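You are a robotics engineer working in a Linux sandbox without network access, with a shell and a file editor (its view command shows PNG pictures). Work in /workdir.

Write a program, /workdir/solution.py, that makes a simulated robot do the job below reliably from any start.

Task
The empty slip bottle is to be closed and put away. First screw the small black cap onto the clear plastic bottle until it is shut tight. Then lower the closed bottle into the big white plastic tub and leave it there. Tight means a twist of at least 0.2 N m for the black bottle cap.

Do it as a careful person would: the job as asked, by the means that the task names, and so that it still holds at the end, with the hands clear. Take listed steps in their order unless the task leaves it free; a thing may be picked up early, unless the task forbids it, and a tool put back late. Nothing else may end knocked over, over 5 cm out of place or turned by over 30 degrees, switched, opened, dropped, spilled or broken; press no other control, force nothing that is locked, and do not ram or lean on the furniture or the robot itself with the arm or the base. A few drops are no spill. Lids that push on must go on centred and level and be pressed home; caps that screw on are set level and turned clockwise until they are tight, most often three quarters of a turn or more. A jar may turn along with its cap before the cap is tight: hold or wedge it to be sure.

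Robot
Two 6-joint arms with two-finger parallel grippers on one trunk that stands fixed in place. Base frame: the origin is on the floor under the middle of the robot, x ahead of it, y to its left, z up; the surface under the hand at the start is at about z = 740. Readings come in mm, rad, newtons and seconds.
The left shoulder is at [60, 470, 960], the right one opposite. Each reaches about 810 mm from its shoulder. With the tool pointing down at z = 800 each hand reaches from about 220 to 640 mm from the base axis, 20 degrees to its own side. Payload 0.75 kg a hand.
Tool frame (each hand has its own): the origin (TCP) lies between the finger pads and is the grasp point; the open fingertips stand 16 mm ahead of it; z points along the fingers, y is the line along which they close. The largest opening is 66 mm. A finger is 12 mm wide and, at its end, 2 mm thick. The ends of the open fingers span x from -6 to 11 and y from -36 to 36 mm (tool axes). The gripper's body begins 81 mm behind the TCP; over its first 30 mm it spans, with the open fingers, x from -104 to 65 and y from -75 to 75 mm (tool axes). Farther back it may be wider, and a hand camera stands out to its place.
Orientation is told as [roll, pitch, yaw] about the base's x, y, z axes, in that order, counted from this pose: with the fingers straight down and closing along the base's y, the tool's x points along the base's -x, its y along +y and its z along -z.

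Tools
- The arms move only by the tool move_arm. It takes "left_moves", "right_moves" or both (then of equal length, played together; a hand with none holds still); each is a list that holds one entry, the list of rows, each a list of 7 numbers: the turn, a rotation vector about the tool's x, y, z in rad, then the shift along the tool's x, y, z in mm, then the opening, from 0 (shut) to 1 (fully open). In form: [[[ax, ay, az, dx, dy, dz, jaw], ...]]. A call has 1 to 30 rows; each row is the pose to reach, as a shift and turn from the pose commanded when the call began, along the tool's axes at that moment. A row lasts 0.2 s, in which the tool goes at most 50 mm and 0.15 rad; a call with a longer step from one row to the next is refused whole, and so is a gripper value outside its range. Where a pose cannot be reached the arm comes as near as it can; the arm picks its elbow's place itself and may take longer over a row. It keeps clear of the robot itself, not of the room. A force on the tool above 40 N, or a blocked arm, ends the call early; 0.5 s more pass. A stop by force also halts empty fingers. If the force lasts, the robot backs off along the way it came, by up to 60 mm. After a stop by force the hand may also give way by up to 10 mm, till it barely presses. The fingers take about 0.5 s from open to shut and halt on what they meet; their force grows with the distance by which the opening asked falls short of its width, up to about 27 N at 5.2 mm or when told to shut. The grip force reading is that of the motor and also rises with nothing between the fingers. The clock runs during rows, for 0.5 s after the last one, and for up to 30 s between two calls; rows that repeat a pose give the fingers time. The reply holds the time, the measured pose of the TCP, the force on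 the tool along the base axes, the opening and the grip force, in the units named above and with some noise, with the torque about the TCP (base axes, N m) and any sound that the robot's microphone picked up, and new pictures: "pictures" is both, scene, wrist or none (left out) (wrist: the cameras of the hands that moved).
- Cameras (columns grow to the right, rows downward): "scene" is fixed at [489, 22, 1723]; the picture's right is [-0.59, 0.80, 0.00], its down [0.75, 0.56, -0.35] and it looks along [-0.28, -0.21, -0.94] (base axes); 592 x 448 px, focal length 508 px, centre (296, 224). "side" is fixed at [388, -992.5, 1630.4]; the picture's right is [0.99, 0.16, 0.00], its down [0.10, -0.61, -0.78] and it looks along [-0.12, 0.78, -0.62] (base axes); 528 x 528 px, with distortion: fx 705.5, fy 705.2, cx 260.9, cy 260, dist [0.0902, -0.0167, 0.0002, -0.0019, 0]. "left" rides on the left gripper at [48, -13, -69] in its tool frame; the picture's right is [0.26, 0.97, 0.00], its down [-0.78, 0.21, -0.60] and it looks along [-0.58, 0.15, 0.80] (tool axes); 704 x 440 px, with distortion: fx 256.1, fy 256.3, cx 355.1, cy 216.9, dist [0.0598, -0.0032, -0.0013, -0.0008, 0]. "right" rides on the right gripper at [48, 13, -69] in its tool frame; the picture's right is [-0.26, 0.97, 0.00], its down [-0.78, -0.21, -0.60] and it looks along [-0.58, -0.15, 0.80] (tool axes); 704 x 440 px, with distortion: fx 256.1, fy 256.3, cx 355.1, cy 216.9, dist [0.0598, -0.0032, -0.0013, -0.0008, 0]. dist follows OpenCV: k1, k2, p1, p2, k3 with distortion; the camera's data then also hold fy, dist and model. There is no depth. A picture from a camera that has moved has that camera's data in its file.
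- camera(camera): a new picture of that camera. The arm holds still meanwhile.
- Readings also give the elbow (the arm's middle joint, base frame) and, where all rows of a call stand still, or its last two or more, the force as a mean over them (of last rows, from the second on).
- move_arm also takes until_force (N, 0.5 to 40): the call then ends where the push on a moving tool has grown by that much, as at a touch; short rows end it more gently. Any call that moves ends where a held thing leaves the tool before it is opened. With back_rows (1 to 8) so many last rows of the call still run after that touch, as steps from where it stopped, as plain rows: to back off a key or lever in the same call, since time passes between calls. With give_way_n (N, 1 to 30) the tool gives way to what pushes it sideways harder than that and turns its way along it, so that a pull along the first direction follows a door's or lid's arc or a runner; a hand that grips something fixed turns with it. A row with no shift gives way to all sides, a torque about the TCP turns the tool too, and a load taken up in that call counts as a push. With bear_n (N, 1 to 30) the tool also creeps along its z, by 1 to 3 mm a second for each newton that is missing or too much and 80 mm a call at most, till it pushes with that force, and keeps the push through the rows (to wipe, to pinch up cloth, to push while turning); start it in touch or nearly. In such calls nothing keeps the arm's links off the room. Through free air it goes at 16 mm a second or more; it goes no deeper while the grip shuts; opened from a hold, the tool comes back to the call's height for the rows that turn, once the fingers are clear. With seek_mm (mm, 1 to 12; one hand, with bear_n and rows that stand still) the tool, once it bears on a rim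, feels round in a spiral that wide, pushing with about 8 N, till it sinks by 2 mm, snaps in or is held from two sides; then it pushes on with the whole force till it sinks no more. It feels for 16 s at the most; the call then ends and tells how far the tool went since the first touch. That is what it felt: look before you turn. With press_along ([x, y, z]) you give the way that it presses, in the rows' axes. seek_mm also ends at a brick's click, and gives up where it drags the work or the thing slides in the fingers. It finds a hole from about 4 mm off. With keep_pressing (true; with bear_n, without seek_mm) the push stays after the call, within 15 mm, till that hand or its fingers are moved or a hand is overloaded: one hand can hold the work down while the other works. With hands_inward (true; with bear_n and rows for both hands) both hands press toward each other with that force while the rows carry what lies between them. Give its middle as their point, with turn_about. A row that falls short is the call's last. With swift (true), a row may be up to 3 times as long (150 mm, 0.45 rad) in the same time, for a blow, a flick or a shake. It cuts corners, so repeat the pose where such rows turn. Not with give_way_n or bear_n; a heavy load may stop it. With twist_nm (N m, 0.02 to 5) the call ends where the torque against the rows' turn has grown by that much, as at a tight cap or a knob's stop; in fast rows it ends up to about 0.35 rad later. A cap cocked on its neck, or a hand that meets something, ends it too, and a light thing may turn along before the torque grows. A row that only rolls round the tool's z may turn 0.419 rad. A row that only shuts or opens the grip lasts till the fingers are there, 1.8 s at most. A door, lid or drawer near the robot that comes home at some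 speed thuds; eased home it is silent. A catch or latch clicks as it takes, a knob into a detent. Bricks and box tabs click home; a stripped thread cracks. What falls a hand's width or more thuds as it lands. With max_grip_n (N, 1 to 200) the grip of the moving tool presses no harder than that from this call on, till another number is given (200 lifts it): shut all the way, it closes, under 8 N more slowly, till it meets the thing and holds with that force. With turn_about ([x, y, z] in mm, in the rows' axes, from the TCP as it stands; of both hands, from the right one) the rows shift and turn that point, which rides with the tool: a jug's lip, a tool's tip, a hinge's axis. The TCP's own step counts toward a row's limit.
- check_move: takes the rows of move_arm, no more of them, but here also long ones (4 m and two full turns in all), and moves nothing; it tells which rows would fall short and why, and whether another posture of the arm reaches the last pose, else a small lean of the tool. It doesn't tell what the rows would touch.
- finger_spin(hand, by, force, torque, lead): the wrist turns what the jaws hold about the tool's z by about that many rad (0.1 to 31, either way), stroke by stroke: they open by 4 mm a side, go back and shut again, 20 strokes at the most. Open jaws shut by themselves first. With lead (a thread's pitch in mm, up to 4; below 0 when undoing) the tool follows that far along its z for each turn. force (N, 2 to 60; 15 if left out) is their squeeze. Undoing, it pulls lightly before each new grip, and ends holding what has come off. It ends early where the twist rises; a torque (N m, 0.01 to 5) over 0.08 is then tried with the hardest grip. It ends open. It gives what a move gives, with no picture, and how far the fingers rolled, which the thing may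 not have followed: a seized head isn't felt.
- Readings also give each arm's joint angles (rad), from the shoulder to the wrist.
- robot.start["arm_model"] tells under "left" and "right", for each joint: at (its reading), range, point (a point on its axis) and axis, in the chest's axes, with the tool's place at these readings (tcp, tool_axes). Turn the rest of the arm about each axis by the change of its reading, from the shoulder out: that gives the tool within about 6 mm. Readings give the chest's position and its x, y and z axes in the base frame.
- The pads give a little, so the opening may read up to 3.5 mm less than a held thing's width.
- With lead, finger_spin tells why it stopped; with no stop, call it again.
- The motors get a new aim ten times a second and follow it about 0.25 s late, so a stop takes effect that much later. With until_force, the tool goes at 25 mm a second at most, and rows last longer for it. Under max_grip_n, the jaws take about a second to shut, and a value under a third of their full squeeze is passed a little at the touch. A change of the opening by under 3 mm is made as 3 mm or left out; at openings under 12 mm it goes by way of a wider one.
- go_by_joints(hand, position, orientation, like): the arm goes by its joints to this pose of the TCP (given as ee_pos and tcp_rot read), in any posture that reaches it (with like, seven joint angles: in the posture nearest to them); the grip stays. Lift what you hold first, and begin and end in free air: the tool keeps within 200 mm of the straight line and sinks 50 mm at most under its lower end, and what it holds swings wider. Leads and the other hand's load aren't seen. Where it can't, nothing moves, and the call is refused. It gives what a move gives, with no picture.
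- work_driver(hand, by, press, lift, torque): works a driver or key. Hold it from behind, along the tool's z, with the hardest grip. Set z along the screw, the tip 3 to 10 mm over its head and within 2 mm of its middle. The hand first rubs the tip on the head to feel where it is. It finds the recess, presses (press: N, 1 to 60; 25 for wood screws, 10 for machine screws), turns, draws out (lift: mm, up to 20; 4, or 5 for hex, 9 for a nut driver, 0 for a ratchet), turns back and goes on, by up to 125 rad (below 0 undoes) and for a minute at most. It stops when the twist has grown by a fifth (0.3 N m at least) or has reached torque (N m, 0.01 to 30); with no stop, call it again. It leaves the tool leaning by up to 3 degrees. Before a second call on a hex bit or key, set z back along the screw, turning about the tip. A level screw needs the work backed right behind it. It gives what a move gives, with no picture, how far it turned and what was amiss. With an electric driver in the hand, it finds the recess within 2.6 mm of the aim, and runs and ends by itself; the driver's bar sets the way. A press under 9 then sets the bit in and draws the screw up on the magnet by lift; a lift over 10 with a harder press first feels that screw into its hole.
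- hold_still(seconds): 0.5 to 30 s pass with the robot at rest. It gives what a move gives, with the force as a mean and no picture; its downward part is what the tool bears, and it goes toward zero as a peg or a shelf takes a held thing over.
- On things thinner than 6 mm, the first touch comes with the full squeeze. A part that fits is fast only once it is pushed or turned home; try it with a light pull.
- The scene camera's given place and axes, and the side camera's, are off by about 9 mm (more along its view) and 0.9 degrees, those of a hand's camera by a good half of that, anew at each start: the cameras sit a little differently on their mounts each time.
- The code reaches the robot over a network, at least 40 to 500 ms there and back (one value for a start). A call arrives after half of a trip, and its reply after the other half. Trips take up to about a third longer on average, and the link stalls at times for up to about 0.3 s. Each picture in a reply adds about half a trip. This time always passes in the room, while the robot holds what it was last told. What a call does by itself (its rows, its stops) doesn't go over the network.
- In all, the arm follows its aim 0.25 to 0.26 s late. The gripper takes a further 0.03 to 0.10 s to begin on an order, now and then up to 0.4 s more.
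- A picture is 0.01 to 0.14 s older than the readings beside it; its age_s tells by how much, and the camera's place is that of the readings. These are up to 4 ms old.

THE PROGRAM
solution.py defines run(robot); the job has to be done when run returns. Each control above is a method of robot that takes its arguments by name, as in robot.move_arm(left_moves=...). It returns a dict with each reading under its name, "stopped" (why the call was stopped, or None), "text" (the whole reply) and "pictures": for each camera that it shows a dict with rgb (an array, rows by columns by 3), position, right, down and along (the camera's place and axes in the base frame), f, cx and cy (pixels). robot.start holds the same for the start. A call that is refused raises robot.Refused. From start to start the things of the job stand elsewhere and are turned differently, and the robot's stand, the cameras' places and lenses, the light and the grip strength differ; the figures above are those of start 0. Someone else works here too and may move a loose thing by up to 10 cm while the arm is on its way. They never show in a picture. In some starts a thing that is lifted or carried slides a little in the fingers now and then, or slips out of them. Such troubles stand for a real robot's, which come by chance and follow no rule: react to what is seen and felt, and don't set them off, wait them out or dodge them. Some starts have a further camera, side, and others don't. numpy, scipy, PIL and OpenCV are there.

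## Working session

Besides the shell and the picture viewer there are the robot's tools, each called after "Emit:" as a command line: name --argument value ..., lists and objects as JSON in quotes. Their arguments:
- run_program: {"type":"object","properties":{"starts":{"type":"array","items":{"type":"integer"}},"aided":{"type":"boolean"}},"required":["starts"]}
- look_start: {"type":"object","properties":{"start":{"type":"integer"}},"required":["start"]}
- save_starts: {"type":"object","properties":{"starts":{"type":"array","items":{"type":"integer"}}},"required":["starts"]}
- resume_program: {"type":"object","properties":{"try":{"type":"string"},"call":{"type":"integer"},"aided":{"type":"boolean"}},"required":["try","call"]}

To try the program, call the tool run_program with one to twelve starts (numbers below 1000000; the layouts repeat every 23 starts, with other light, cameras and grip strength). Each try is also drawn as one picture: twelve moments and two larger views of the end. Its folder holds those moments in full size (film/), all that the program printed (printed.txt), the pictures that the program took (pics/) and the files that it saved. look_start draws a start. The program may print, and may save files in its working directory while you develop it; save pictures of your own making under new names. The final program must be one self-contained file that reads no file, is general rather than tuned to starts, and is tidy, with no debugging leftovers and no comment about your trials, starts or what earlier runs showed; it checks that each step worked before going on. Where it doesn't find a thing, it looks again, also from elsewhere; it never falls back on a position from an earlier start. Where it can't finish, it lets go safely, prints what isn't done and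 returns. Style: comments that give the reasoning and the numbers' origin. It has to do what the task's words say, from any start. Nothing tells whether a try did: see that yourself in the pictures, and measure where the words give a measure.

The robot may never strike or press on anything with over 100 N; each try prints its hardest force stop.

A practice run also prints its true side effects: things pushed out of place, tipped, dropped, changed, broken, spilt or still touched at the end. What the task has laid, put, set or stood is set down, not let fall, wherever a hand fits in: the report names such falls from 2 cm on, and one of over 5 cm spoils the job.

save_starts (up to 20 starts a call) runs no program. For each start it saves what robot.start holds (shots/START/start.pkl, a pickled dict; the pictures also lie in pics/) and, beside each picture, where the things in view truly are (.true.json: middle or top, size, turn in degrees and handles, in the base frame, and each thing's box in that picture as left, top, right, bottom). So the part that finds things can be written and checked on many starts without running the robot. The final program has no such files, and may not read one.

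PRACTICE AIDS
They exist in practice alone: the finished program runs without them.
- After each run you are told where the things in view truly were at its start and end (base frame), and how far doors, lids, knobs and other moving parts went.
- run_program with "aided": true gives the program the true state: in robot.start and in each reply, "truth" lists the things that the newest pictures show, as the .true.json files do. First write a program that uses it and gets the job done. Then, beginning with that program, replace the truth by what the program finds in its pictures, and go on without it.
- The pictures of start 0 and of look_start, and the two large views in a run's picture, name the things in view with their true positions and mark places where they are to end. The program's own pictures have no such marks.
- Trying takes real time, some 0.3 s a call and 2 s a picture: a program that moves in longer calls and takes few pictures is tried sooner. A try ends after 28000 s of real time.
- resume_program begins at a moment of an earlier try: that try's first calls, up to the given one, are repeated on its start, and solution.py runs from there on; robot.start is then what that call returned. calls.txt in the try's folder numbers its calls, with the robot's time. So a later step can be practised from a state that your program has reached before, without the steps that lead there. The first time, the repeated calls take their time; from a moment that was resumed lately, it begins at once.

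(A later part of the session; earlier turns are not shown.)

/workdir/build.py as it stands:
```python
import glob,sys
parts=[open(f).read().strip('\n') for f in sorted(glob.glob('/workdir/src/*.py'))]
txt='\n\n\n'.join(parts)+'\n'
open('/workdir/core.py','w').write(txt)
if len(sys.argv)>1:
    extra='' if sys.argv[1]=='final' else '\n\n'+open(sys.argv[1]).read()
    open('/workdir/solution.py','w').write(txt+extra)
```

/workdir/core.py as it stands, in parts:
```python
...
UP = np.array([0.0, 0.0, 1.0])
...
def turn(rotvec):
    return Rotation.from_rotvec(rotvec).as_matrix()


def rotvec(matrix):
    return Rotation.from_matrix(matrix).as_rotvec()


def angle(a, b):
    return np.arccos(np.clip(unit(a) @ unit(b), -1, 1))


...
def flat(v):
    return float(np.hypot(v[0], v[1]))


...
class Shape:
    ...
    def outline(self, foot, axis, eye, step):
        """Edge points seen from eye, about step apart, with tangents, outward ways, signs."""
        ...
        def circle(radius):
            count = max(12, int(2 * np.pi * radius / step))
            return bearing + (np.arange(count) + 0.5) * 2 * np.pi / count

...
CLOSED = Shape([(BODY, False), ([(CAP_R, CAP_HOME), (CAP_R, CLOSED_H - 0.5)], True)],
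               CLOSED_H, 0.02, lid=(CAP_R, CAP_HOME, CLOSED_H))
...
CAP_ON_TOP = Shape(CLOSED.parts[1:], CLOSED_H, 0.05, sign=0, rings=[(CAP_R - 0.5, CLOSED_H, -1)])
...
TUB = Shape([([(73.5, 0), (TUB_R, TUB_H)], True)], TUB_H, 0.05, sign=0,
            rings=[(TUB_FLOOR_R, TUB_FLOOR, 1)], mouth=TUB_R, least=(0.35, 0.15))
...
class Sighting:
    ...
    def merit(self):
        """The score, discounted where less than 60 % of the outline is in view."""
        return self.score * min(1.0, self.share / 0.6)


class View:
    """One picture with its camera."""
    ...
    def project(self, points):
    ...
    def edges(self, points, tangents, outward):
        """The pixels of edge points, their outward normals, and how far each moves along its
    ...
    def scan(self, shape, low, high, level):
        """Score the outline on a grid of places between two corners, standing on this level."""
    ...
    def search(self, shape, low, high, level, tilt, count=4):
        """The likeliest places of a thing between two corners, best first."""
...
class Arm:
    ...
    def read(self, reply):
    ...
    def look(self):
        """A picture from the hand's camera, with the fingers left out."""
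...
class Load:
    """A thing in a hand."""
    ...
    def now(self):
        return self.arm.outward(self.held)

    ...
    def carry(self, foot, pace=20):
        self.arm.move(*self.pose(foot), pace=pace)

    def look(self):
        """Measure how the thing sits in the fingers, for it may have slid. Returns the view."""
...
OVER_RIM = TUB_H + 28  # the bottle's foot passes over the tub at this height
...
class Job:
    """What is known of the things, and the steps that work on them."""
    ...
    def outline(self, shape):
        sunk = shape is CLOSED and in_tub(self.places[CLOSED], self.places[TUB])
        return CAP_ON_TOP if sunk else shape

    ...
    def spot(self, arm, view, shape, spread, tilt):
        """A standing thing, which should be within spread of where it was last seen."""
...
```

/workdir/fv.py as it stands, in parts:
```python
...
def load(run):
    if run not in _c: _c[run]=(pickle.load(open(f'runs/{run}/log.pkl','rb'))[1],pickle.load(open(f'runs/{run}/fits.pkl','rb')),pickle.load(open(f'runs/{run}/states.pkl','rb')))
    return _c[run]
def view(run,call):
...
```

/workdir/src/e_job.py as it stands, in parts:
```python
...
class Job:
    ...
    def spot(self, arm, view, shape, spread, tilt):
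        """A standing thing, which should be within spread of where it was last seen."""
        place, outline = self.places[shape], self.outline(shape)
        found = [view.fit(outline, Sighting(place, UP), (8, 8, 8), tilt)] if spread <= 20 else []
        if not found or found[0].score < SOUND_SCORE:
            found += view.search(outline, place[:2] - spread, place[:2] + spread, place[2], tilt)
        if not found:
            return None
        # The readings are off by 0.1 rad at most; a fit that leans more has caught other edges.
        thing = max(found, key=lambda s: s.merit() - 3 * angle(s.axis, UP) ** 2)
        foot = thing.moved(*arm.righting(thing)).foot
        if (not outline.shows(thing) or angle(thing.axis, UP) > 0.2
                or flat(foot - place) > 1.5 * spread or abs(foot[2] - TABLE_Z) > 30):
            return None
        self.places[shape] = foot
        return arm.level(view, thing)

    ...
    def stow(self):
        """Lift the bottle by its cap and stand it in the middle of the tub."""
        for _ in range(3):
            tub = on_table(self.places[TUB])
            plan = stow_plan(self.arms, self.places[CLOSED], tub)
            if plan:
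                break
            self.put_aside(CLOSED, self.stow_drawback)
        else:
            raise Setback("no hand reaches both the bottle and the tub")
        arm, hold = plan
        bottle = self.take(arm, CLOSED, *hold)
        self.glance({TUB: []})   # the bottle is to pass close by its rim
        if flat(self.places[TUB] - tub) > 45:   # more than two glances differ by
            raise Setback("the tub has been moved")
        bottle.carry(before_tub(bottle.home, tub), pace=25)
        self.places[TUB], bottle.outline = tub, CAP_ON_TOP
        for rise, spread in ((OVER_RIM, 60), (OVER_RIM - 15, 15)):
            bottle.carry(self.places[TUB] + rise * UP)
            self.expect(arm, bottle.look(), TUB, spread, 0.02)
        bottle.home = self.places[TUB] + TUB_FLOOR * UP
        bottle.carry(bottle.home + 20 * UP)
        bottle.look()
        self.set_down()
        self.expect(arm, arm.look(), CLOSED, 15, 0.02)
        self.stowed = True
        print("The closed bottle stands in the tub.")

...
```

```bash
cd /workdir && grep -a -A40 "stow" runs/030_start205/printed.txt | cut -c1-420 | head -50; for n in 121 125 129 133 137; do python3 -c "
import json;p=json.load(open('runs/029_start205/pics/${n}_right.json'));print($n,p['position'],p['along'])"; done
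```

```text
[68] t=124.3 stow [] {}
[68] t=124.3 put_aside ['CLO'] {}
[68] t=124.3 take ['left', 'CLO', 0.0, 0] {}
[68] t=124.3 reach_for ['left', 'CLO', 0.0, 0] {}
  [71] l spot CLO [437.1 128.5 737. ] tool [  1.5  -0.3 206.8] tilt [-0.1  0.2] s0.84/1.00 skew [0.4 1.6] tcp [437.9 128.5 943.9] rel 20 bot [438.0, 133.0, 804.0] y40 t0 cap [438.0, 133.0, 865.0] t0
  [73] l spot CLO [437.4 129.7 737.3] tool [  0.4   1.3 165.3] tilt [ 0.1 -0.1] s0.90/1.00 skew [0.6 1.4] tcp [436.8 128.  902.5] rel 20 bot [438.0, 133.0, 804.0] y40 t0 cap [438.0, 133.0, 865.0] t0
  [75] l spot CLO [437.7 129.9 737.2] tool [ -0.4  -1.9 135.2] tilt [ 0.3 -0.6] s0.90/1.00 skew [0.8 1.4] tcp [439.3 130.  872.4] rel 20 bot [438.0, 133.0, 804.0] y40 t0 cap [438.0, 133.0, 865.0] t0
  [76] grip l 0 -> 37.9 32.5N
  [78] load CLO tool [ -0.2  -1.7 134.4] tilt [ 0.8 -0.5] s0.88/0.76 w37.9
  [80] load CLO tool [ -0.1  -1.8 134.3] tilt [ 0.8 -0.5] s0.93/0.76 w37.9
[80] t=145.1 set_down [] {}
  [81] sink True miss [ 1.3 -1.3 -0.6] F [ 8.1 -9.9 17. ]
  [82] bear 0 F [-4.4  4.6 -1.7] tcp [376.8  89.7 871.3]
  [83] grip l 66.0 -> 65.9 0.0N
  [85] l spot CLO [375.5  89.7 737.1] tool [  1.2  -1.8 180.7] tilt [0.5 0.1] s0.94/1.00 skew [0.7 1.4] tcp [376.3  89.3 917.8] rel 20 bot [377.0, 94.0, 804.0] y34 t0 cap [377.0, 94.0, 865.0] t0
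[85] t=153.4 take ['right', 'CLO', 0.44, 0] {}
[85] t=153.4 reach_for ['right', 'CLO', 0.44, 0] {}
  [88] r spot CLO [379.6  97.2 738.5] tool [ 39.5   7.1 190.1] tilt [-1.5 23.4] s0.85/0.88 skew [-0.9 -1.1] tcp [360.8  59.9 928.3] rel 20 bot [377.0, 94.0, 804.0] y34 t0 cap [377.0, 94.0, 865.0] t0
  [90] r spot CLO [378.7  96.2 739.9] tool [ 49.9   2.2 148.1] tilt [-0.3 23.7] s0.80/0.79 skew [-1.3 -1. ] tcp [372.1  81.8 895.4] rel 20 bot [377.0, 94.0, 804.0] y34 t0 cap [377.0, 94.0, 865.0] t0
  [92] r spot CLO [378.4  95.8 740.2] tool [ 52.9   1.5 123.9] tilt [-0.2 24. ] s0.67/0.77 skew [-1.7 -1.2] tcp [377.3  91.9 874.9] rel 20 bot [377.0, 94.0, 804.0] y34 t0 cap [377.0, 94.0, 865.0] t0
  [93] grip r 0 -> 38.5 33.1N
  [95] load CLO tool [ 52.5   0.9 124.1] tilt [-0.4 24. ] s0.72/0.62 w38.5
  [99] load CLO tool [ 52.4   1.  124.2] tilt [-0.5 24. ] s0.72/0.62 w38.5
  [99] glance [] {'TUB': [469.0, -145.0]}
  [102] load CLO tool [ 52.6   0.2 122.6] tilt [-0.1 23.7] s0.86/0.65 w38.5
   DBG TUB [ 402.6 -205.4] [522.6 -85.4] 739.0 eye [ 393.9 -186.2 1074.8] along [ 75.   44.5 -48.8] [([453.0, -146.0, 738.0], 0.7, 0.66, 0.33), ([497.0, -160.0, 738.0], 0.4, 0.14, 0.51), ([517.0, -190.0, 740.0], 0.0, 0.1, 0.55), ([430.0, -109.0, 736.0], 0.4, 0.17, 0.28)]
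  [102] r spot TUB [ 454.2 -142.5  738.1] tool [128.    8.1 266.9] tilt [-0.3 24.8] s0.66/0.33 skew [-1.1 -1.4] tcp [ 458.5 -147.5 1034.1] rel 19 bot [460.0, -146.0, 965.0] y15 t1 cap [461.0, -146.0, 1025.0] t1
  [104] load CLO tool [ 52.8  -0.4 122.7] tilt [ 0.1 23.8] s0.90/0.65 w38.5
  [104] r spot TUB [ 450.5 -138.3  739.4] tool [111.6  -0.9 249. ] tilt [ 1.5 23.8] s0.62/0.41 skew [ 0.3 -0.5] tcp [ 453.3 -144.5 1012.2] rel 19 bot [453.0, -144.0, 943.0] y17 t2 cap [455.0, -143.0, 1003.0] t2
  [106] load CLO tool [ 53.3   0.8 122.4] tilt [-0.3 24.1] s0.87/0.65 w38.5
[106] t=197.5 set_down [] {}
  [107] sink True miss [3.3 2.7 1.2] F [ 2.9  3.4 14.4]
  [108] bear 0 F [-3.  -1.  -1.6] tcp [ 451.9 -137.6  878.4]
  [109] grip r 66.0 -> 65.5 0.0N
  [111] r spot CLO [ 453.4 -136.4  745.1] tool [ 57.1  -1.6 167.4] tilt [ 0.4 24.6] s0.94/1.00 skew [0.3 0.7] tcp [ 440.  -151.7  920.8] rel 19 bot [454.0, -138.0, 809.0] y24 t0 cap [453.0, -138.0, 869.0] t0
The closed bottle stands in the tub.
END cpu 43 sounds []
                                                                                                                                                                                                                                                                                                                                                                                                                                    
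121 [329.2, 36.6, 917.1] [0.5423, 0.6861, -0.485]
125 [328.4, 36.9, 931.9] [0.5404, 0.6842, -0.4897]
129 [328.6, 37.3, 933.4] [0.5409, 0.686, -0.4866]
133 [399.2, -189.6, 1076.5] [0.7326, 0.4771, -0.4854]
137 [399.0, -190.0, 1076.5] [0.7328, 0.4768, -0.4854]
```

```bash
cd /workdir && cat > replay.py <<'E'
import json,sys,pickle
from PIL import Image
from core import *
np.set_printoptions(precision=1,suppress=True,linewidth=200)
R='runs/029_start205/pics/'
def pic(n):
    p=json.load(open(R+f'{n:03d}_right.json')); p['rgb']=np.array(Image.open(R+f'{n:03d}_right.png').convert('RGB')); return p
start,log=pickle.load(open('runs/030_start205/log.pkl','rb'))
class Rob: pass
rob=Rob(); rob.start=start
job=Job(rob); arm=job.right
v0=View(start['pictures']['right']); M=arm.axes.T@v0.axes; e=arm.axes.T@(v0.eye-arm.tcp); print(e)
def goto(n,width):
    p=pic(n); v=View(p); as_read=v.axes@M.T
    arm.tcp=v.eye-as_read@e; arm.axes=arm.skew@as_read; arm.width=width; arm.jaw=1 if width>60 else 0
    arm.send=lambda *a,**k:{'pictures':{'right':p}}
goto(6,66); arm.look(); print('lens',arm.lens[0],arm.lens[2])
job.places[CLOSED]=np.array([378.,95,739])
for k,n in enumerate((112,114,117,119,121)):
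    goto(n,66); t=job.spot(arm,arm.look(),CLOSED,15 if k else 60,0.02 if k else 0.06)
    print(n,t and (t.foot,round(t.score,2),round(t.share,2)),'skew',np.degrees(rotvec(arm.skew)),'lens',arm.lens[0],round(arm.lens[2],2))
load=Load(arm,CLOSED,CLOSED,t)
for n in (125,129):
    goto(n,38.5); load.look(); print(n,load.held.foot,round(load.held.score,2))
load.outline=CAP_ON_TOP
goto(133,38.5); view=load.look(); print(133,load.held.foot,round(load.held.score,2),'tcp',arm.tcp,'foot',load.now().foot)
for dx in (0,1,2,5,-3):
  for dy in (0,3):
    place=np.r_[load.now().foot[:2]+[dx,dy],739]
    found=view.search(TUB,place[:2]-60,place[:2]+60,739,0.02)
    print([(f.foot.round().tolist(),round(float(np.degrees(angle(f.axis,UP))),1),round(float(f.score),2),round(float(f.share),2)) for f in found])
im=view.rgb[...,::-1].copy(); im[view.free==0]//=2
for k,f in enumerate(found[:2]):
    for q in view.project(TUB.outline(f.foot,f.axis,view.eye,6)[0]): cv2.circle(im,tuple(np.rint(q).astype(int)),1,[(0,0,255),(255,0,0)][k],-1)
cv2.imwrite('v/t.png',im)
pickle.dump((view.__dict__,place),open('v205.pkl','wb'))
E
OMP_NUM_THREADS=1 python3 replay.py
```

```text
[ 47.7  12.2 -68.2]
lens [ 50.   12.3 -68.3] 0.8823840249777569Traceback (most recent call last):
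  File "/workdir/replay.py", line 20, in <module>
    goto(n,66); t=job.spot(arm,arm.look(),CLOSED,15 if k else 60,0.02 if k else 0.06)
                  ~~~~~~~~^^^^^^^^^^^^^^^^^^^^^^^^^^^^^^^^^^^^^^^^^^^^^^^^^^^^^^^^^^^
  File "/workdir/core.py", line 956, in spot
    place, outline = self.places[shape], self.outline(shape)
                                         ~~~~~~~~~~~~^^^^^^^
  File "/workdir/core.py", line 903, in outline
    sunk = shape is CLOSED and in_tub(self.places[CLOSED], self.places[TUB])
                                                           ~~~~~~~~~~~^^^^^
KeyError: <core.Shape object at 0x7f4f3edb3230>
```

```bash
cd /workdir && sed -i 's/^job.places\[CLOSED\]=/job.places[TUB]=np.array([448.,-145,739]); job.places[CLOSED]=/' replay.py && OMP_NUM_THREADS=1 python3 replay.py
```

```text
[ 47.7  12.2 -68.2]
lens [ 50.   12.3 -68.3] 0.8823840249777569
112 (array([378.8,  97.5, 738.5]), np.float64(0.86), np.float64(0.86)) skew [-0.9 -1.2  0. ] lens [ 50.   12.3 -68.3] 0.88
114 (array([377.9,  95.9, 740. ]), np.float64(0.8), np.float64(0.78)) skew [-1.4 -1.2  0. ] lens [ 50.   12.3 -68.3] 0.88
117 (array([377.1,  96.8, 739.9]), np.float64(0.62), np.float64(0.79)) skew [-1.5 -0.6  0. ] lens [ 50.   12.3 -68.3] 0.88
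119 (array([377.8,  95.8, 740.7]), np.float64(0.8), np.float64(0.74)) skew [-1.5 -1.   0. ] lens [ 50.   12.3 -68.3] 0.88
121 (array([377.5,  96.3, 740.1]), np.float64(0.72), np.float64(0.78)) skew [-1.6 -1.   0. ] lens [ 50.   12.3 -68.3] 0.88
125 [ 52.7  -2.1 124.6] 0.73
129 [ 52.4  -2.4 124.7] 0.72
133 [ 52.   -3.1 123.2] 0.88 tcp [ 460.  -149.3 1034.6] foot [ 464.  -146.4  901. ]
[([451.0, -146.0, 738.0], 0.9, 0.67, 0.32), ([502.0, -139.0, 743.0], 0.6, 0.13, 0.56), ([457.0, -110.0, 743.0], 0.2, 0.14, 0.43), ([503.0, -170.0, 738.0], 0.2, 0.12, 0.52)]
[([451.0, -146.0, 738.0], 1.5, 0.68, 0.33), ([464.0, -108.0, 734.0], 0.1, 0.15, 0.45), ([497.0, -162.0, 738.0], 0.6, 0.13, 0.51), ([508.0, -183.0, 741.0], 0.1, 0.1, 0.52)]
[([451.0, -146.0, 738.0], 1.3, 0.69, 0.33), ([500.0, -162.0, 736.0], 0.4, 0.14, 0.51), ([512.0, -184.0, 738.0], 0.1, 0.12, 0.54), ([431.0, -108.0, 733.0], 0.4, 0.13, 0.3)]
[([452.0, -146.0, 738.0], 0.4, 0.64, 0.33), ([522.0, -82.0, 734.0], 0.7, 0.14, 0.66), ([511.0, -174.0, 733.0], 0.2, 0.12, 0.54), ([457.0, -110.0, 742.0], 0.3, 0.14, 0.43)]
[([451.0, -146.0, 738.0], 1.2, 0.67, 0.32), ([463.0, -108.0, 735.0], 0.2, 0.15, 0.46), ([503.0, -167.0, 735.0], 0.9, 0.12, 0.53), ([429.0, -109.0, 740.0], 0.3, 0.13, 0.3)]
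[([451.0, -147.0, 738.0], 1.8, 0.7, 0.32), ([524.0, -88.0, 737.0], 2.0, 0.15, 0.66), ([498.0, -162.0, 737.0], 0.5, 0.13, 0.51), ([508.0, -182.0, 741.0], 0.5, 0.12, 0.52)]
[([451.0, -146.0, 738.0], 1.1, 0.68, 0.32), ([531.0, -99.0, 735.0], 0.2, 0.12, 0.67), ([503.0, -170.0, 738.0], 0.2, 0.12, 0.52), ([456.0, -168.0, 738.0], 0.1, 0.13, 0.28)]
[([451.0, -146.0, 738.0], 1.5, 0.68, 0.33), ([526.0, -83.0, 736.0], 0.5, 0.15, 0.67), ([497.0, -162.0, 738.0], 0.6, 0.13, 0.51), ([505.0, -137.0, 738.0], 0.6, 0.12, 0.57)]
[([451.0, -146.0, 738.0], 1.2, 0.67, 0.32), ([500.0, -162.0, 735.0], 0.6, 0.14, 0.51), ([511.0, -184.0, 739.0], 0.1, 0.11, 0.53), ([447.0, -98.0, 739.0], 0.5, 0.11, 0.43)]
[([451.0, -147.0, 738.0], 1.8, 0.7, 0.32), ([502.0, -162.0, 734.0], 0.3, 0.13, 0.52), ([457.0, -110.0, 743.0], 0.2, 0.15, 0.43), ([508.0, -182.0, 741.0], 0.5, 0.12, 0.52)]
```

View /workdir/v/t.png

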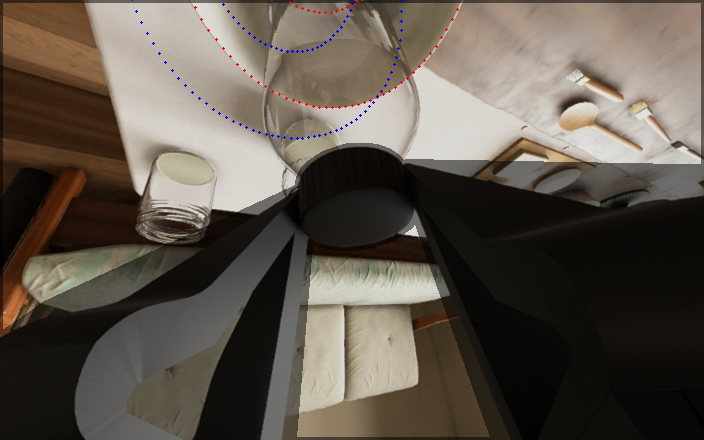

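```bash
cd /workdir && sed -n '106,114p;155,173p' runs/029_start205/calls.txt; echo; sed -n '96,106p' runs/030_start205/calls.txt; cat >> replay.py <<'E'
import time
for dx,dy in ((0,0),(-1.5,1),(3,-2)):
    sk,ax=arm.skew.copy(),arm.axes.copy(); ve,va=view.eye.copy(),view.axes.copy()
    job.places[TUB]=np.r_[load.now().foot[:2]+[dx,dy],739]
    t0=time.process_time(); t=job.spot(arm,view,TUB,60,0.02); print('spot',t and t.foot,time.process_time()-t0)
    arm.skew,arm.axes,view.eye,view.axes=sk,ax,ve,va
E
OMP_NUM_THREADS=1 python3 replay.py | tail -3
```

```text
106 184.2 s move_arm
107 197.0 s move_arm
108 200.0 s move_arm
109 200.8 s move_arm
110 201.4 s camera
111 201.6 s camera
112 202.5 s move_arm
113 203.4 s move_arm
114 216.2 s move_arm
155 302.4 s move_arm
156 303.3 s move_arm
157 303.7 s camera
158 303.9 s camera
159 304.8 s move_arm
160 305.7 s move_arm
161 316.1 s move_arm
162 319.2 s move_arm
163 320.0 s move_arm
164 322.9 s move_arm
165 323.8 s move_arm
166 326.6 s move_arm
167 327.4 s move_arm
168 330.0 s move_arm
169 331.6 s move_arm
170 332.9 s move_arm
171 334.9 s move_arm
172 335.7 s move_arm
173 339.2 s move_arm

96 173.3 s camera
97 173.5 s camera
98 174.4 s move_arm
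99 175.3 s move_arm
100 186.1 s move_arm
101 189.1 s move_arm
102 189.9 s move_arm
103 192.7 s move_arm
104 193.6 s move_arm
105 196.6 s move_arm
106 197.5 s move_arm
spot [ 454.2 -142.5  738.4] 0.6735409959999998
spot [ 456.7 -140.7  738.3] 0.7614164149999993
spot [ 453.4 -143.8  738.5] 0.6334986970000003
```

```bash
cd /workdir && cat >> replay.py <<'E'
rng=np.random.default_rng(1); bad=0; N=150
for i in range(N):
    sk,ax=arm.skew.copy(),arm.axes.copy(); ve,va=view.eye.copy(),view.axes.copy()
    fix=turn(np.r_[rng.normal(0,0.008,2),0]); view.eye=fix@(ve-arm.tcp)+arm.tcp; view.axes=fix@va
    job.places[TUB]=place=np.r_[load.now().foot[:2]+rng.normal(0,5,2),739]
    pl,sc=view.scan(TUB,place[:2]-60,place[:2]+60,739)
    found=view.search(TUB,place[:2]-60,place[:2]+60,739,0.02)
    t=job.spot(arm,view,TUB,60,0.02)
    if t is None or flat(t.foot-[454,-142,739])>12:
        bad+=1; print(i,t and t.foot,'peak',pl[np.argmax(sc)],round(sc.max(),3),[(f.foot.round().tolist(),round(float(np.degrees(angle(f.axis,UP))),1),round(float(f.score),2),round(float(f.share),2)) for f in found])
    arm.skew,arm.axes,view.eye,view.axes=sk,ax,ve,va
print('bad',bad,'of',N)
E
OMP_NUM_THREADS=1 python3 replay.py | tail -n +23 | cut -c1-330
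```

```text
spot [ 453.4 -143.8  738.5] 0.6746542400000006
8 None peak [ 449.7 -145.6  739. ] 0.146 [([549.0, -102.0, 739.0], 1.9, 0.37, 0.68), ([448.0, -146.0, 739.0], 0.5, 0.63, 0.33), ([540.0, -85.0, 741.0], 1.8, 0.33, 0.68), ([497.0, -163.0, 734.0], 0.3, 0.13, 0.5)]
23 None peak [ 451.8 -145.2  739. ] 0.139 [([452.0, -147.0, 738.0], 1.4, 0.68, 0.32), ([554.0, -101.0, 741.0], 0.9, 0.37, 0.68), ([529.0, -103.0, 738.0], 0.1, 0.13, 0.67), ([501.0, -162.0, 734.0], 0.8, 0.13, 0.52)]
42 None peak [ 451.1 -148.4  739. ] 0.145 [([553.0, -103.0, 742.0], 1.0, 0.37, 0.69), ([452.0, -147.0, 738.0], 0.4, 0.65, 0.33), ([536.0, -172.0, 739.0], 0.3, 0.11, 0.68), ([509.0, -176.0, 736.0], 0.3, 0.12, 0.53)]
52 None peak [ 451.5 -147.2  739. ] 0.142 [([554.0, -103.0, 741.0], 1.1, 0.36, 0.68), ([453.0, -147.0, 738.0], 0.4, 0.64, 0.33), ([535.0, -99.0, 734.0], 0.4, 0.13, 0.67), ([500.0, -164.0, 736.0], 0.7, 0.14, 0.52)]
57 None peak [ 453.3 -146.9  739. ] 0.142 [([555.0, -103.0, 741.0], 0.8, 0.37, 0.68), ([454.0, -147.0, 738.0], 0.3, 0.65, 0.33), ([529.0, -105.0, 740.0], 0.1, 0.13, 0.67), ([503.0, -170.0, 737.0], 0.3, 0.13, 0.52)]
59 None peak [ 450.5 -147.1  739. ] 0.14 [([550.0, -105.0, 743.0], 1.4, 0.37, 0.68), ([450.0, -148.0, 738.0], 0.4, 0.63, 0.33), ([546.0, -214.0, 740.0], 0.8, 0.13, 0.63), ([498.0, -165.0, 736.0], 0.5, 0.13, 0.51)]
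62 None peak [ 452.3 -144.2  739. ] 0.144 [([552.0, -102.0, 742.0], 1.1, 0.37, 0.68), ([451.0, -146.0, 738.0], 0.4, 0.65, 0.33), ([526.0, -102.0, 740.0], 0.2, 0.12, 0.67), ([506.0, -179.0, 740.0], 0.5, 0.12, 0.51)]
68 [ 442.4 -153.8  739.5] peak [ 448.  -150.1  739. ] 0.144 [([447.0, -149.0, 739.0], 1.4, 0.61, 0.34), ([519.0, -110.0, 738.0], 0.1, 0.11, 0.66), ([498.0, -185.0, 743.0], 0.1, 0.12, 0.48), ([430.0, -127.0, 737.0], 0.3, 0.14, 0.3)]
71 None peak [ 450.  -147.3  739. ] 0.147 [([552.0, -103.0, 740.0], 1.2, 0.37, 0.69), ([451.0, -147.0, 738.0], 0.5, 0.64, 0.33), ([534.0, -173.0, 739.0], 0.5, 0.12, 0.67), ([496.0, -164.0, 739.0], 0.4, 0.13, 0.49)]
95 None peak [ 449. -144.  739.] 0.143 [([550.0, -100.0, 740.0], 1.7, 0.37, 0.68), ([542.0, -82.0, 741.0], 1.0, 0.37, 0.68), ([448.0, -146.0, 739.0], 1.3, 0.67, 0.33), ([498.0, -161.0, 734.0], 0.6, 0.13, 0.51)]
103 None peak [ 453.1 -146.2  739. ] 0.147 [([551.0, -84.0, 735.0], 1.8, 0.37, 0.68), ([453.0, -148.0, 738.0], 0.4, 0.64, 0.33), ([511.0, -177.0, 734.0], 0.1, 0.12, 0.54), ([457.0, -112.0, 742.0], 0.5, 0.14, 0.43)]
106 None peak [ 454.  -144.5  739. ] 0.142 [([559.0, -92.0, 732.0], 0.9, 0.37, 0.69), ([452.0, -145.0, 738.0], 0.7, 0.67, 0.32), ([552.0, -211.0, 737.0], 0.2, 0.12, 0.65), ([499.0, -161.0, 737.0], 0.5, 0.13, 0.51)]
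114 None peak [ 449.3 -144.6  739. ] 0.142 [([547.0, -81.0, 734.0], 1.2, 0.38, 0.68), ([549.0, -101.0, 740.0], 1.8, 0.37, 0.68), ([448.0, -145.0, 739.0], 0.3, 0.64, 0.33), ([523.0, -102.0, 739.0], 0.2, 0.12, 0.66)]
119 None peak [ 451.9 -144.8  739. ] 0.148 [([552.0, -101.0, 741.0], 1.2, 0.38, 0.69), ([451.0, -146.0, 738.0], 1.0, 0.67, 0.33), ([555.0, -123.0, 736.0], 0.6, 0.13, 0.69), ([507.0, -176.0, 737.0], 0.5, 0.12, 0.52)]
133 None peak [ 450.3 -145.2  739. ] 0.143 [([552.0, -102.0, 741.0], 1.3, 0.37, 0.68), ([451.0, -147.0, 739.0], 0.4, 0.64, 0.33), ([496.0, -163.0, 738.0], 0.6, 0.13, 0.5), ([511.0, -185.0, 738.0], 0.0, 0.12, 0.53)]
140 None peak [ 449.2 -146.8  739. ] 0.136 [([553.0, -100.0, 737.0], 1.3, 0.37, 0.69), ([450.0, -147.0, 739.0], 0.4, 0.64, 0.33), ([544.0, -83.0, 739.0], 1.3, 0.35, 0.68), ([499.0, -174.0, 741.0], 0.0, 0.12, 0.48)]
bad 16 of 150
```

```bash
cd /workdir && python3 - <<'E'
p='src/e_job.py'; s=open(p).read()
old='''        # The readings are off by 0.1 rad at most; a fit that leans more has caught other edges.
        thing = max(found, key=lambda s: s.merit() - 3 * angle(s.axis, UP) ** 2)
'''
new='''        # The readings are off by 0.1 rad at most; a fit that leans more, or that has strayed
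        # far, has more likely caught other edges.
        thing = max(found, key=lambda s: s.merit() - 3 * angle(s.axis, UP) ** 2
                    - (flat(s.foot - place) / 200) ** 2)
'''
assert old in s; s=s.replace(old,new)
old='''        for rise, spread in ((OVER_RIM, 60), (OVER_RIM - 15, 15)):
            bottle.carry(self.places[TUB] + rise * UP)
'''
new='''        # The camera of a leaning hand looks ahead; standing back keeps half the rim in view.
        back = -150 * arm.axes[:, 2] * [1, 1, 0]
        for shift, spread in ((back, 60), (back / 2 - 15 * UP, 15)):
            bottle.carry(self.places[TUB] + OVER_RIM * UP + shift)
'''
assert old in s; s=s.replace(old,new)
open(p,'w').write(s)
E
python3 build.py wrap.py && OMP_NUM_THREADS=1 python3 replay.py | tail -n +23 | cut -c1-330; grep -aH "take \['right', 'CLO'" runs/02[2-7]_*/printed.txt runs/019_*/printed.txt runs/020_*/printed.txt | sed 's/.printed.txt.*take//' | sort -u | awk '$4+0>0.3'
```

```text
spot [ 453.4 -143.8  738.5] 0.5751624200000016
68 [ 442.4 -153.8  739.5] peak [ 448.  -150.1  739. ] 0.144 [([447.0, -149.0, 739.0], 1.4, 0.61, 0.34), ([519.0, -110.0, 738.0], 0.1, 0.11, 0.66), ([498.0, -185.0, 743.0], 0.1, 0.12, 0.48), ([430.0, -127.0, 737.0], 0.3, 0.14, 0.3)]
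bad 1 of 150
runs/023_start113 ['right', 'CLO', 0.44, 0] {}
runs/024_start117 ['right', 'CLO', 0.35, 0] {}
runs/024_start125 ['right', 'CLO', 0.44, 0] {}
```

Emit:
run_program --starts '[205,125,117,201]' --aided true

```text
start 205: the program ran to its end; ended at 224 s after 124 calls; force stops 0; side effects: none; picture: runs/031_start205/film.png
truly, at the start (base frame, mm): slip bottle middle [440.0, 135.0, 804.0], turned 100.0 degrees; reclaim tub middle [448.0, -145.0, 805.0], turned -115.0 degrees; black bottle cap middle [310.0, 190.0, 747.0], turned -90.0 degrees; wire scoring tool middle [423.0, 309.0, 746.0], turned -86.0 degrees; wooden spoon middle [462.0, 450.0, 747.0], turned -89.0 degrees; large clay slab middle [578.0, 355.0, 756.0], turned -85.0 degrees; slip brush middle [418.0, 520.0, 746.0], turned -93.0 degrees; small clay block middle [661.0, 362.0, 761.0], turned -98.0 degrees
truly, at the end (base frame, mm): slip bottle middle [447.0, -143.0, 809.0], turned -32.0 degrees; reclaim tub middle [448.0, -145.0, 805.0], turned -115.0 degrees; wire scoring tool middle [423.0, 309.0, 746.0], turned -86.0 degrees; slip brush middle [418.0, 520.0, 746.0], turned -93.0 degrees; wooden spoon middle [462.0, 450.0, 747.0], turned -89.0 degrees; black bottle cap middle [447.0, -143.0, 869.0], turned 3.0 degrees

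start 125: the program ran to its end; ended at 212 s after 117 calls; force stops 0; side effects: none; picture: runs/031_start125/film.png
truly, at the start (base frame, mm): slip bottle middle [484.0, 96.0, 804.0], turned -75.0 degrees; reclaim tub middle [491.0, -126.0, 805.0], turned -3.0 degrees; black bottle cap middle [360.0, 190.0, 747.0], turned -90.0 degrees; wire scoring tool middle [473.0, 309.0, 746.0], turned -86.0 degrees
truly, at the end (base frame, mm): slip bottle middle [489.0, -122.0, 809.0], turned -178.0 degrees; reclaim tub middle [491.0, -126.0, 805.0], turned -3.0 degrees; wire scoring tool middle [473.0, 309.0, 746.0], turned -86.0 degrees; slip brush middle [468.0, 520.0, 746.0], turned -93.0 degrees; wooden spoon middle [512.0, 450.0, 747.0], turned -89.0 degrees; black bottle cap middle [489.0, -122.0, 869.0], turned -76.0 degrees

start 117: the program ran to its end; ended at 216 s after 120 calls; force stops 0; side effects: none; picture: runs/031_start117/film.png
truly, at the start (base frame, mm): slip bottle middle [494.0, 180.0, 804.0], turned -21.0 degrees; reclaim tub middle [394.0, -125.0, 805.0], turned 177.0 degrees; black bottle cap middle [360.0, 190.0, 747.0], turned -90.0 degrees; wire scoring tool middle [473.0, 309.0, 746.0], turned -86.0 degrees; wooden spoon middle [512.0, 450.0, 747.0], turned -89.0 degrees; slip brush middle [468.0, 520.0, 746.0], turned -93.0 degrees; large clay slab middle [628.0, 355.0, 756.0], turned -85.0 degrees
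truly, at the end (base frame, mm): slip bottle middle [407.0, -138.0, 808.0], turned 178.0 degrees; reclaim tub middle [394.0, -125.0, 805.0], turned 177.0 degrees; black bottle cap middle [407.0, -138.0, 869.0], turned -64.0 degrees; slip brush middle [468.0, 520.0, 746.0], turned -93.0 degrees; wire scoring tool middle [473.0, 309.0, 746.0], turned -86.0 degrees; wooden spoon middle [512.0, 450.0, 747.0], turned -89.0 degrees

start 201: the program ran to its end; ended at 264 s after 149 calls; force stops 0; side effects: none; picture: runs/031_start201/film.png
truly, at the start (base frame, mm): slip bottle middle [425.0, -44.0, 804.0], turned 15.0 degrees; reclaim tub middle [485.0, -288.0, 805.0], turned 98.0 degrees; black bottle cap middle [310.0, 90.0, 747.0], turned -90.0 degrees; wire scoring tool middle [423.0, 209.0, 746.0], turned -86.0 degrees
truly, at the end (base frame, mm): slip bottle middle [484.0, -289.0, 809.0], turned -114.0 degrees; reclaim tub middle [486.0, -288.0, 805.0], turned 98.0 degrees; black bottle cap middle [484.0, -289.0, 869.0], turned 69.0 degrees; slip brush middle [418.0, 420.0, 746.0], turned -93.0 degrees; wooden spoon middle [462.0, 350.0, 747.0], turned -89.0 degrees; wire scoring tool middle [423.0, 209.0, 746.0], turned -86.0 degrees; black engobe brush middle [418.0, 650.0, 746.0], turned -88.0 degrees
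```

```bash
cd /workdir && for s in 205 125 117 201; do echo "== $s"; grep -a "Setback" runs/031_start$s/printed.txt; grep -a -B3 -A12 "DBG TUB" runs/031_start$s/printed.txt | grep -av "^ *$" | cut -c1-330 | head -16; done; python3 pool.py 031
```

```text
== 205
  [111] load CLO tool [ 53.3   0.7 124.4] tilt [-0.4 24.1] s0.73/0.63 w38.1
  [111] glance [] {'TUB': [470.0, -146.0]}
  [114] load CLO tool [ 53.3  -0.2 123. ] tilt [ 0.  23.9] s0.84/0.65 w38.1
   DBG TUB [ 403.1 -205. ] [523.1 -85. ] 739.0 eye [ 356.8 -235.2 1075.4] along [ 76.2  42.5 -48.8] [([455.0, -147.0, 739.0], 2.1, 0.58, 0.56), ([519.0, -136.0, 730.0], 1.2, 0.29, 0.68), ([518.0, -157.0, 744.0], 0.9, 0.26, 0.68), ([482.0, -171.0, 744.0], 0.4, 0.19, 0.63)]
  [114] r spot TUB [ 444.  -146.   738.1] tool [ 73.5  19.9 292.2] tilt [ 1.4 22.9] s0.58/0.56 skew [-1.7  1.3] tcp [ 422.4 -198.3 1034.7] rel 35 bot [424.0, -197.0, 965.0] y-47 t1 cap [424.0, -197.0, 1025.0] t1
  [116] load CLO tool [ 53.5  -0.4 123.1] tilt [ 0.1 24. ] s0.86/0.65 w38.1
  [116] r spot TUB [ 441.3 -146.6  737.8] tool [ 79.8   6.4 265.8] tilt [ 0.4 22.8] s0.55/0.50 skew [-2.   2.1] tcp [ 423.3 -175.  1013.4] rel 35 bot [426.0, -174.0, 944.0] y-42 t1 cap [426.0, -174.0, 1004.0] t1
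  [118] load CLO tool [ 54.5   0.6 122.4] tilt [-0.2 24.3] s0.87/0.65 w38.1
[118] t=212.7 set_down [] {}
  [119] sink True miss [3.9 2.6 2.8] F [ 4.2  3.2 14.4]
  [120] bear 0 F [-0.2  1.7 -0.4] tcp [ 443.6 -146.   878.9]
  [121] grip r 66.0 -> 65.9 0.0N
  [123] r spot CLO [ 446.5 -143.2  745.2] tool [ 62.8   0.6 166.6] tilt [-0.6 27.2] s0.89/1.00 skew [-0.9  1.1] tcp [ 431.2 -161.4  921.6] rel 35 bot [447.0, -143.0, 809.0] y-32 t0 cap [447.0, -143.0, 869.0] t0
The closed bottle stands in the tub.
END cpu 43 sounds []
== 125
  [104] load CLO tool [ 50.5  -0.5 124. ] tilt [ 0.1 23.5] s0.75/0.62 w38.1
  [104] glance [] {'TUB': [473.0, -120.0]}
  [107] load CLO tool [ 53.2  -0.9 124. ] tilt [ 0.3 24.9] s0.88/0.65 w38.1
   DBG TUB [ 424.5 -178.8] [544.5 -58.8] 739.0 eye [ 382.7 -207.6 1072.5] along [ 77.3  38.7 -50.2] [([488.0, -132.0, 738.0], 2.2, 0.61, 0.58), ([536.0, -124.0, 739.0], 1.0, 0.31, 0.69), ([527.0, -141.0, 732.0], 0.5, 0.24, 0.69), ([531.0, -98.0, 736.0], 1.3, 0.23, 0.68)]
  [107] r spot TUB [ 480.2 -123.3  738. ] tool [ 69.2   2.8 291.7] tilt [ 2.6 23.4] s0.61/0.58 skew [-0.9  4. ] tcp [ 444.3 -169.5 1032.1] rel 102 bot [449.0, -167.0, 960.0] y-171 t2 cap [450.0, -169.0, 1021.0] t2
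  [109] load CLO tool [ 53.1  -0.9 124. ] tilt [ 0.3 24.9] s0.79/0.65 w38.1
  [109] r spot TUB [ 480.3 -123.2  738.9] tool [ 87.5   4.9 265.1] tilt [ 0.7 24.8] s0.62/0.50 skew [-0.6  4.1] tcp [ 456.8 -151.1 1015.7] rel 101 bot [464.0, -150.0, 944.0] y-170 t2 cap [463.0, -150.0, 1005.0] t2
  [111] load CLO tool [ 54.6  -0.8 123.5] tilt [ 0.4 25.5] s0.89/0.65 w38.1
[111] t=199.7 set_down [] {}
  [112] sink True miss [3.4 2.6 1.6] F [ 1.   0.2 12.6]
  [113] bear 0 F [2.5 2.  0.6] tcp [ 478.3 -123.2  880.6]
  [114] grip r 66.0 -> 66.0 0.0N
  [116] r spot CLO [ 486.3 -116.5  744.9] tool [ 61.3  -4.  166.5] tilt [ 2.3 28.7] s0.90/1.00 skew [1.9 2.8] tcp [ 461.1 -133.7  919.8] rel 102 bot [489.0, -122.0, 809.0] y-178 t0 cap [489.0, -122.0, 869.0] t0
The closed bottle stands in the tub.
END cpu 42 sounds []
== 117
  [107] load CLO tool [ 51.3   2.5 123.4] tilt [-1.2 23.8] s0.72/0.61 w38.4
  [107] glance [] {'TUB': [395.0, -130.0]}
  [110] load CLO tool [ 52.9   2.1 124.3] tilt [-1.  24.8] s0.76/0.67 w38.4
   DBG TUB [ 332.  -192.9] [452.  -72.9] 739.0 eye [ 293.8 -230.3 1073.7] along [ 72.3  48.9 -48.8] [([395.0, -135.0, 731.0], 0.0, 0.59, 0.6), ([405.0, -153.0, 743.0], 1.3, 0.3, 0.61), ([442.0, -128.0, 740.0], 1.5, 0.28, 0.67), ([437.0, -168.0, 737.0], 1.1, 0.15, 0.68)]
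  [110] r spot TUB [ 395.2 -134.7  730.8] tool [ 65.1  13.  302.8] tilt [-1.4 23.9] s0.59/0.60 skew [ 1.1 -0.1] tcp [ 351.7 -186.2 1033.3] rel 118 bot [352.0, -178.0, 969.0] y-169 t1 cap [352.0, -178.0, 1029.0] t1
  [112] load CLO tool [ 53.    2.1 124.4] tilt [-1.  24.8] s0.78/0.67 w38.4
  [112] r spot TUB [ 394.7 -133.2  732. ] tool [ 83.8  15.5 265.6] tilt [-1.5 24.4] s0.58/0.49 skew [ 0.9 -0.2] tcp [ 373.5 -164.8 1008.3] rel 117 bot [375.0, -156.0, 944.0] y-170 t1 cap [374.0, -157.0, 1004.0] t1
  [114] load CLO tool [ 52.8   2.3 124. ] tilt [-1.  24.6] s0.83/0.66 w38.4
[114] t=204.0 set_down [] {}
  [115] sink True miss [4.4 2.6 2.6] F [ 2.1  0.7 15. ]
  [116] bear 0 F [ 0.9  0.6 -1.9] tcp [ 395.3 -134.   873.4]
  [117] grip r 66.0 -> 65.9 0.1N
  [119] r spot CLO [ 408.9 -142.6  738.9] tool [ 61.7 -15.3 167. ] tilt [ 0.1 27.4] s0.84/1.00 skew [ 2.4 -0.3] tcp [ 379.4 -145.7  915.1] rel 118 bot [407.0, -138.0, 808.0] y178 t0 cap [407.0, -138.0, 869.0] t0
The closed bottle stands in the tub.
END cpu 44 sounds []
== 201
  [136] load CLO tool [ -1.1   1.1 136.4] tilt [-0.7  0.1] s0.78/0.79 w38.2
  [136] glance [] {'TUB': [481.0, -284.0]}
  [139] load CLO tool [ -3.6   1.1 136.4] tilt [-0.7 -1. ] s0.80/0.71 w38.2
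   DBG TUB [ 423.2 -350.6] [ 543.2 -230.6] 739.0 eye [ 432.9 -298.4 1104.3] along [ 59.    7.6 -80.4] [([478.0, -293.0, 738.0], 1.4, 0.55, 0.62), ([549.0, -284.0, 753.0], 1.4, 0.31, 0.52), ([561.0, -255.0, 743.0], 0.4, 0.28, 0.46), ([566.0, -297.0, 761.0], 0.4, 0.17, 0.59)]
  [139] r spot TUB [ 485.5 -292.8  738. ] tool [  3.1   2.1 296.2] tilt [-1.2  1.2] s0.55/0.62 skew [ 0.2 -1.2] tcp [ 481.  -290.  1034.2] rel -177 bot [482.0, -288.0, 965.0] y-113 t0 cap [481.0, -287.0, 1025.0] t0
  [141] load CLO tool [ -3.7   1.1 136.4] tilt [-0.7 -1. ] s0.80/0.71 w38.2
  [141] r spot TUB [ 485.6 -292.6  738.2] tool [ -6.5   2.1 279.4] tilt [-0.5 -0.9] s0.61/0.59 skew [ 0.2 -1.1] tcp [ 483.6 -293.  1017.6] rel -177 bot [482.0, -291.0, 948.0] y-114 t2 cap [484.0, -290.0, 1009.0] t2
  [143] load CLO tool [ -3.6   1.1 136.1] tilt [-0.7 -1.1] s0.79/0.71 w38.2
[143] t=252.2 set_down [] {}
  [144] sink True miss [1.5 1.5 0.2] F [ 4.8  2.3 13.5]
  [145] bear 0 F [-7.8 -4.3 -3.9] tcp [ 485.9 -290.9  879. ]
  [146] grip r 66.0 -> 66.0 0.0N
  [148] r spot CLO [ 482.9 -290.9  742.6] tool [  1.9  -1.2 182.5] tilt [ 0.3 -0.7] s0.89/1.00 skew [ 1.1 -0.3] tcp [ 486.7 -289.   925. ] rel -177 bot [484.0, -289.0, 809.0] y-114 t0 cap [484.0, -289.0, 869.0] t0
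The closed bottle stands in the tub.
END cpu 46 sounds []
031_start117 total 353.0 idle 0.029 grip 29 plateau n 9 T 0.247 Fz 26.9 ratio 0.0109 first stroke 305.0 Fmax 32
031_start125 total 350.0 idle 0.061 grip 32 plateau n 6 T 0.274 Fz 28.3 ratio 0.0113 first stroke 309.0 Fmax 37
031_start201 total 540.0 idle 0.099 grip 33 plateau n 6 T 0.260 Fz 23.6 ratio 0.0129 first stroke 300.0 Fmax 38
031_start205 total 353.0 idle 0.082 grip 33 plateau n 10 T 0.267 Fz 27.1 ratio 0.0115 first stroke 316.0 Fmax 32
```

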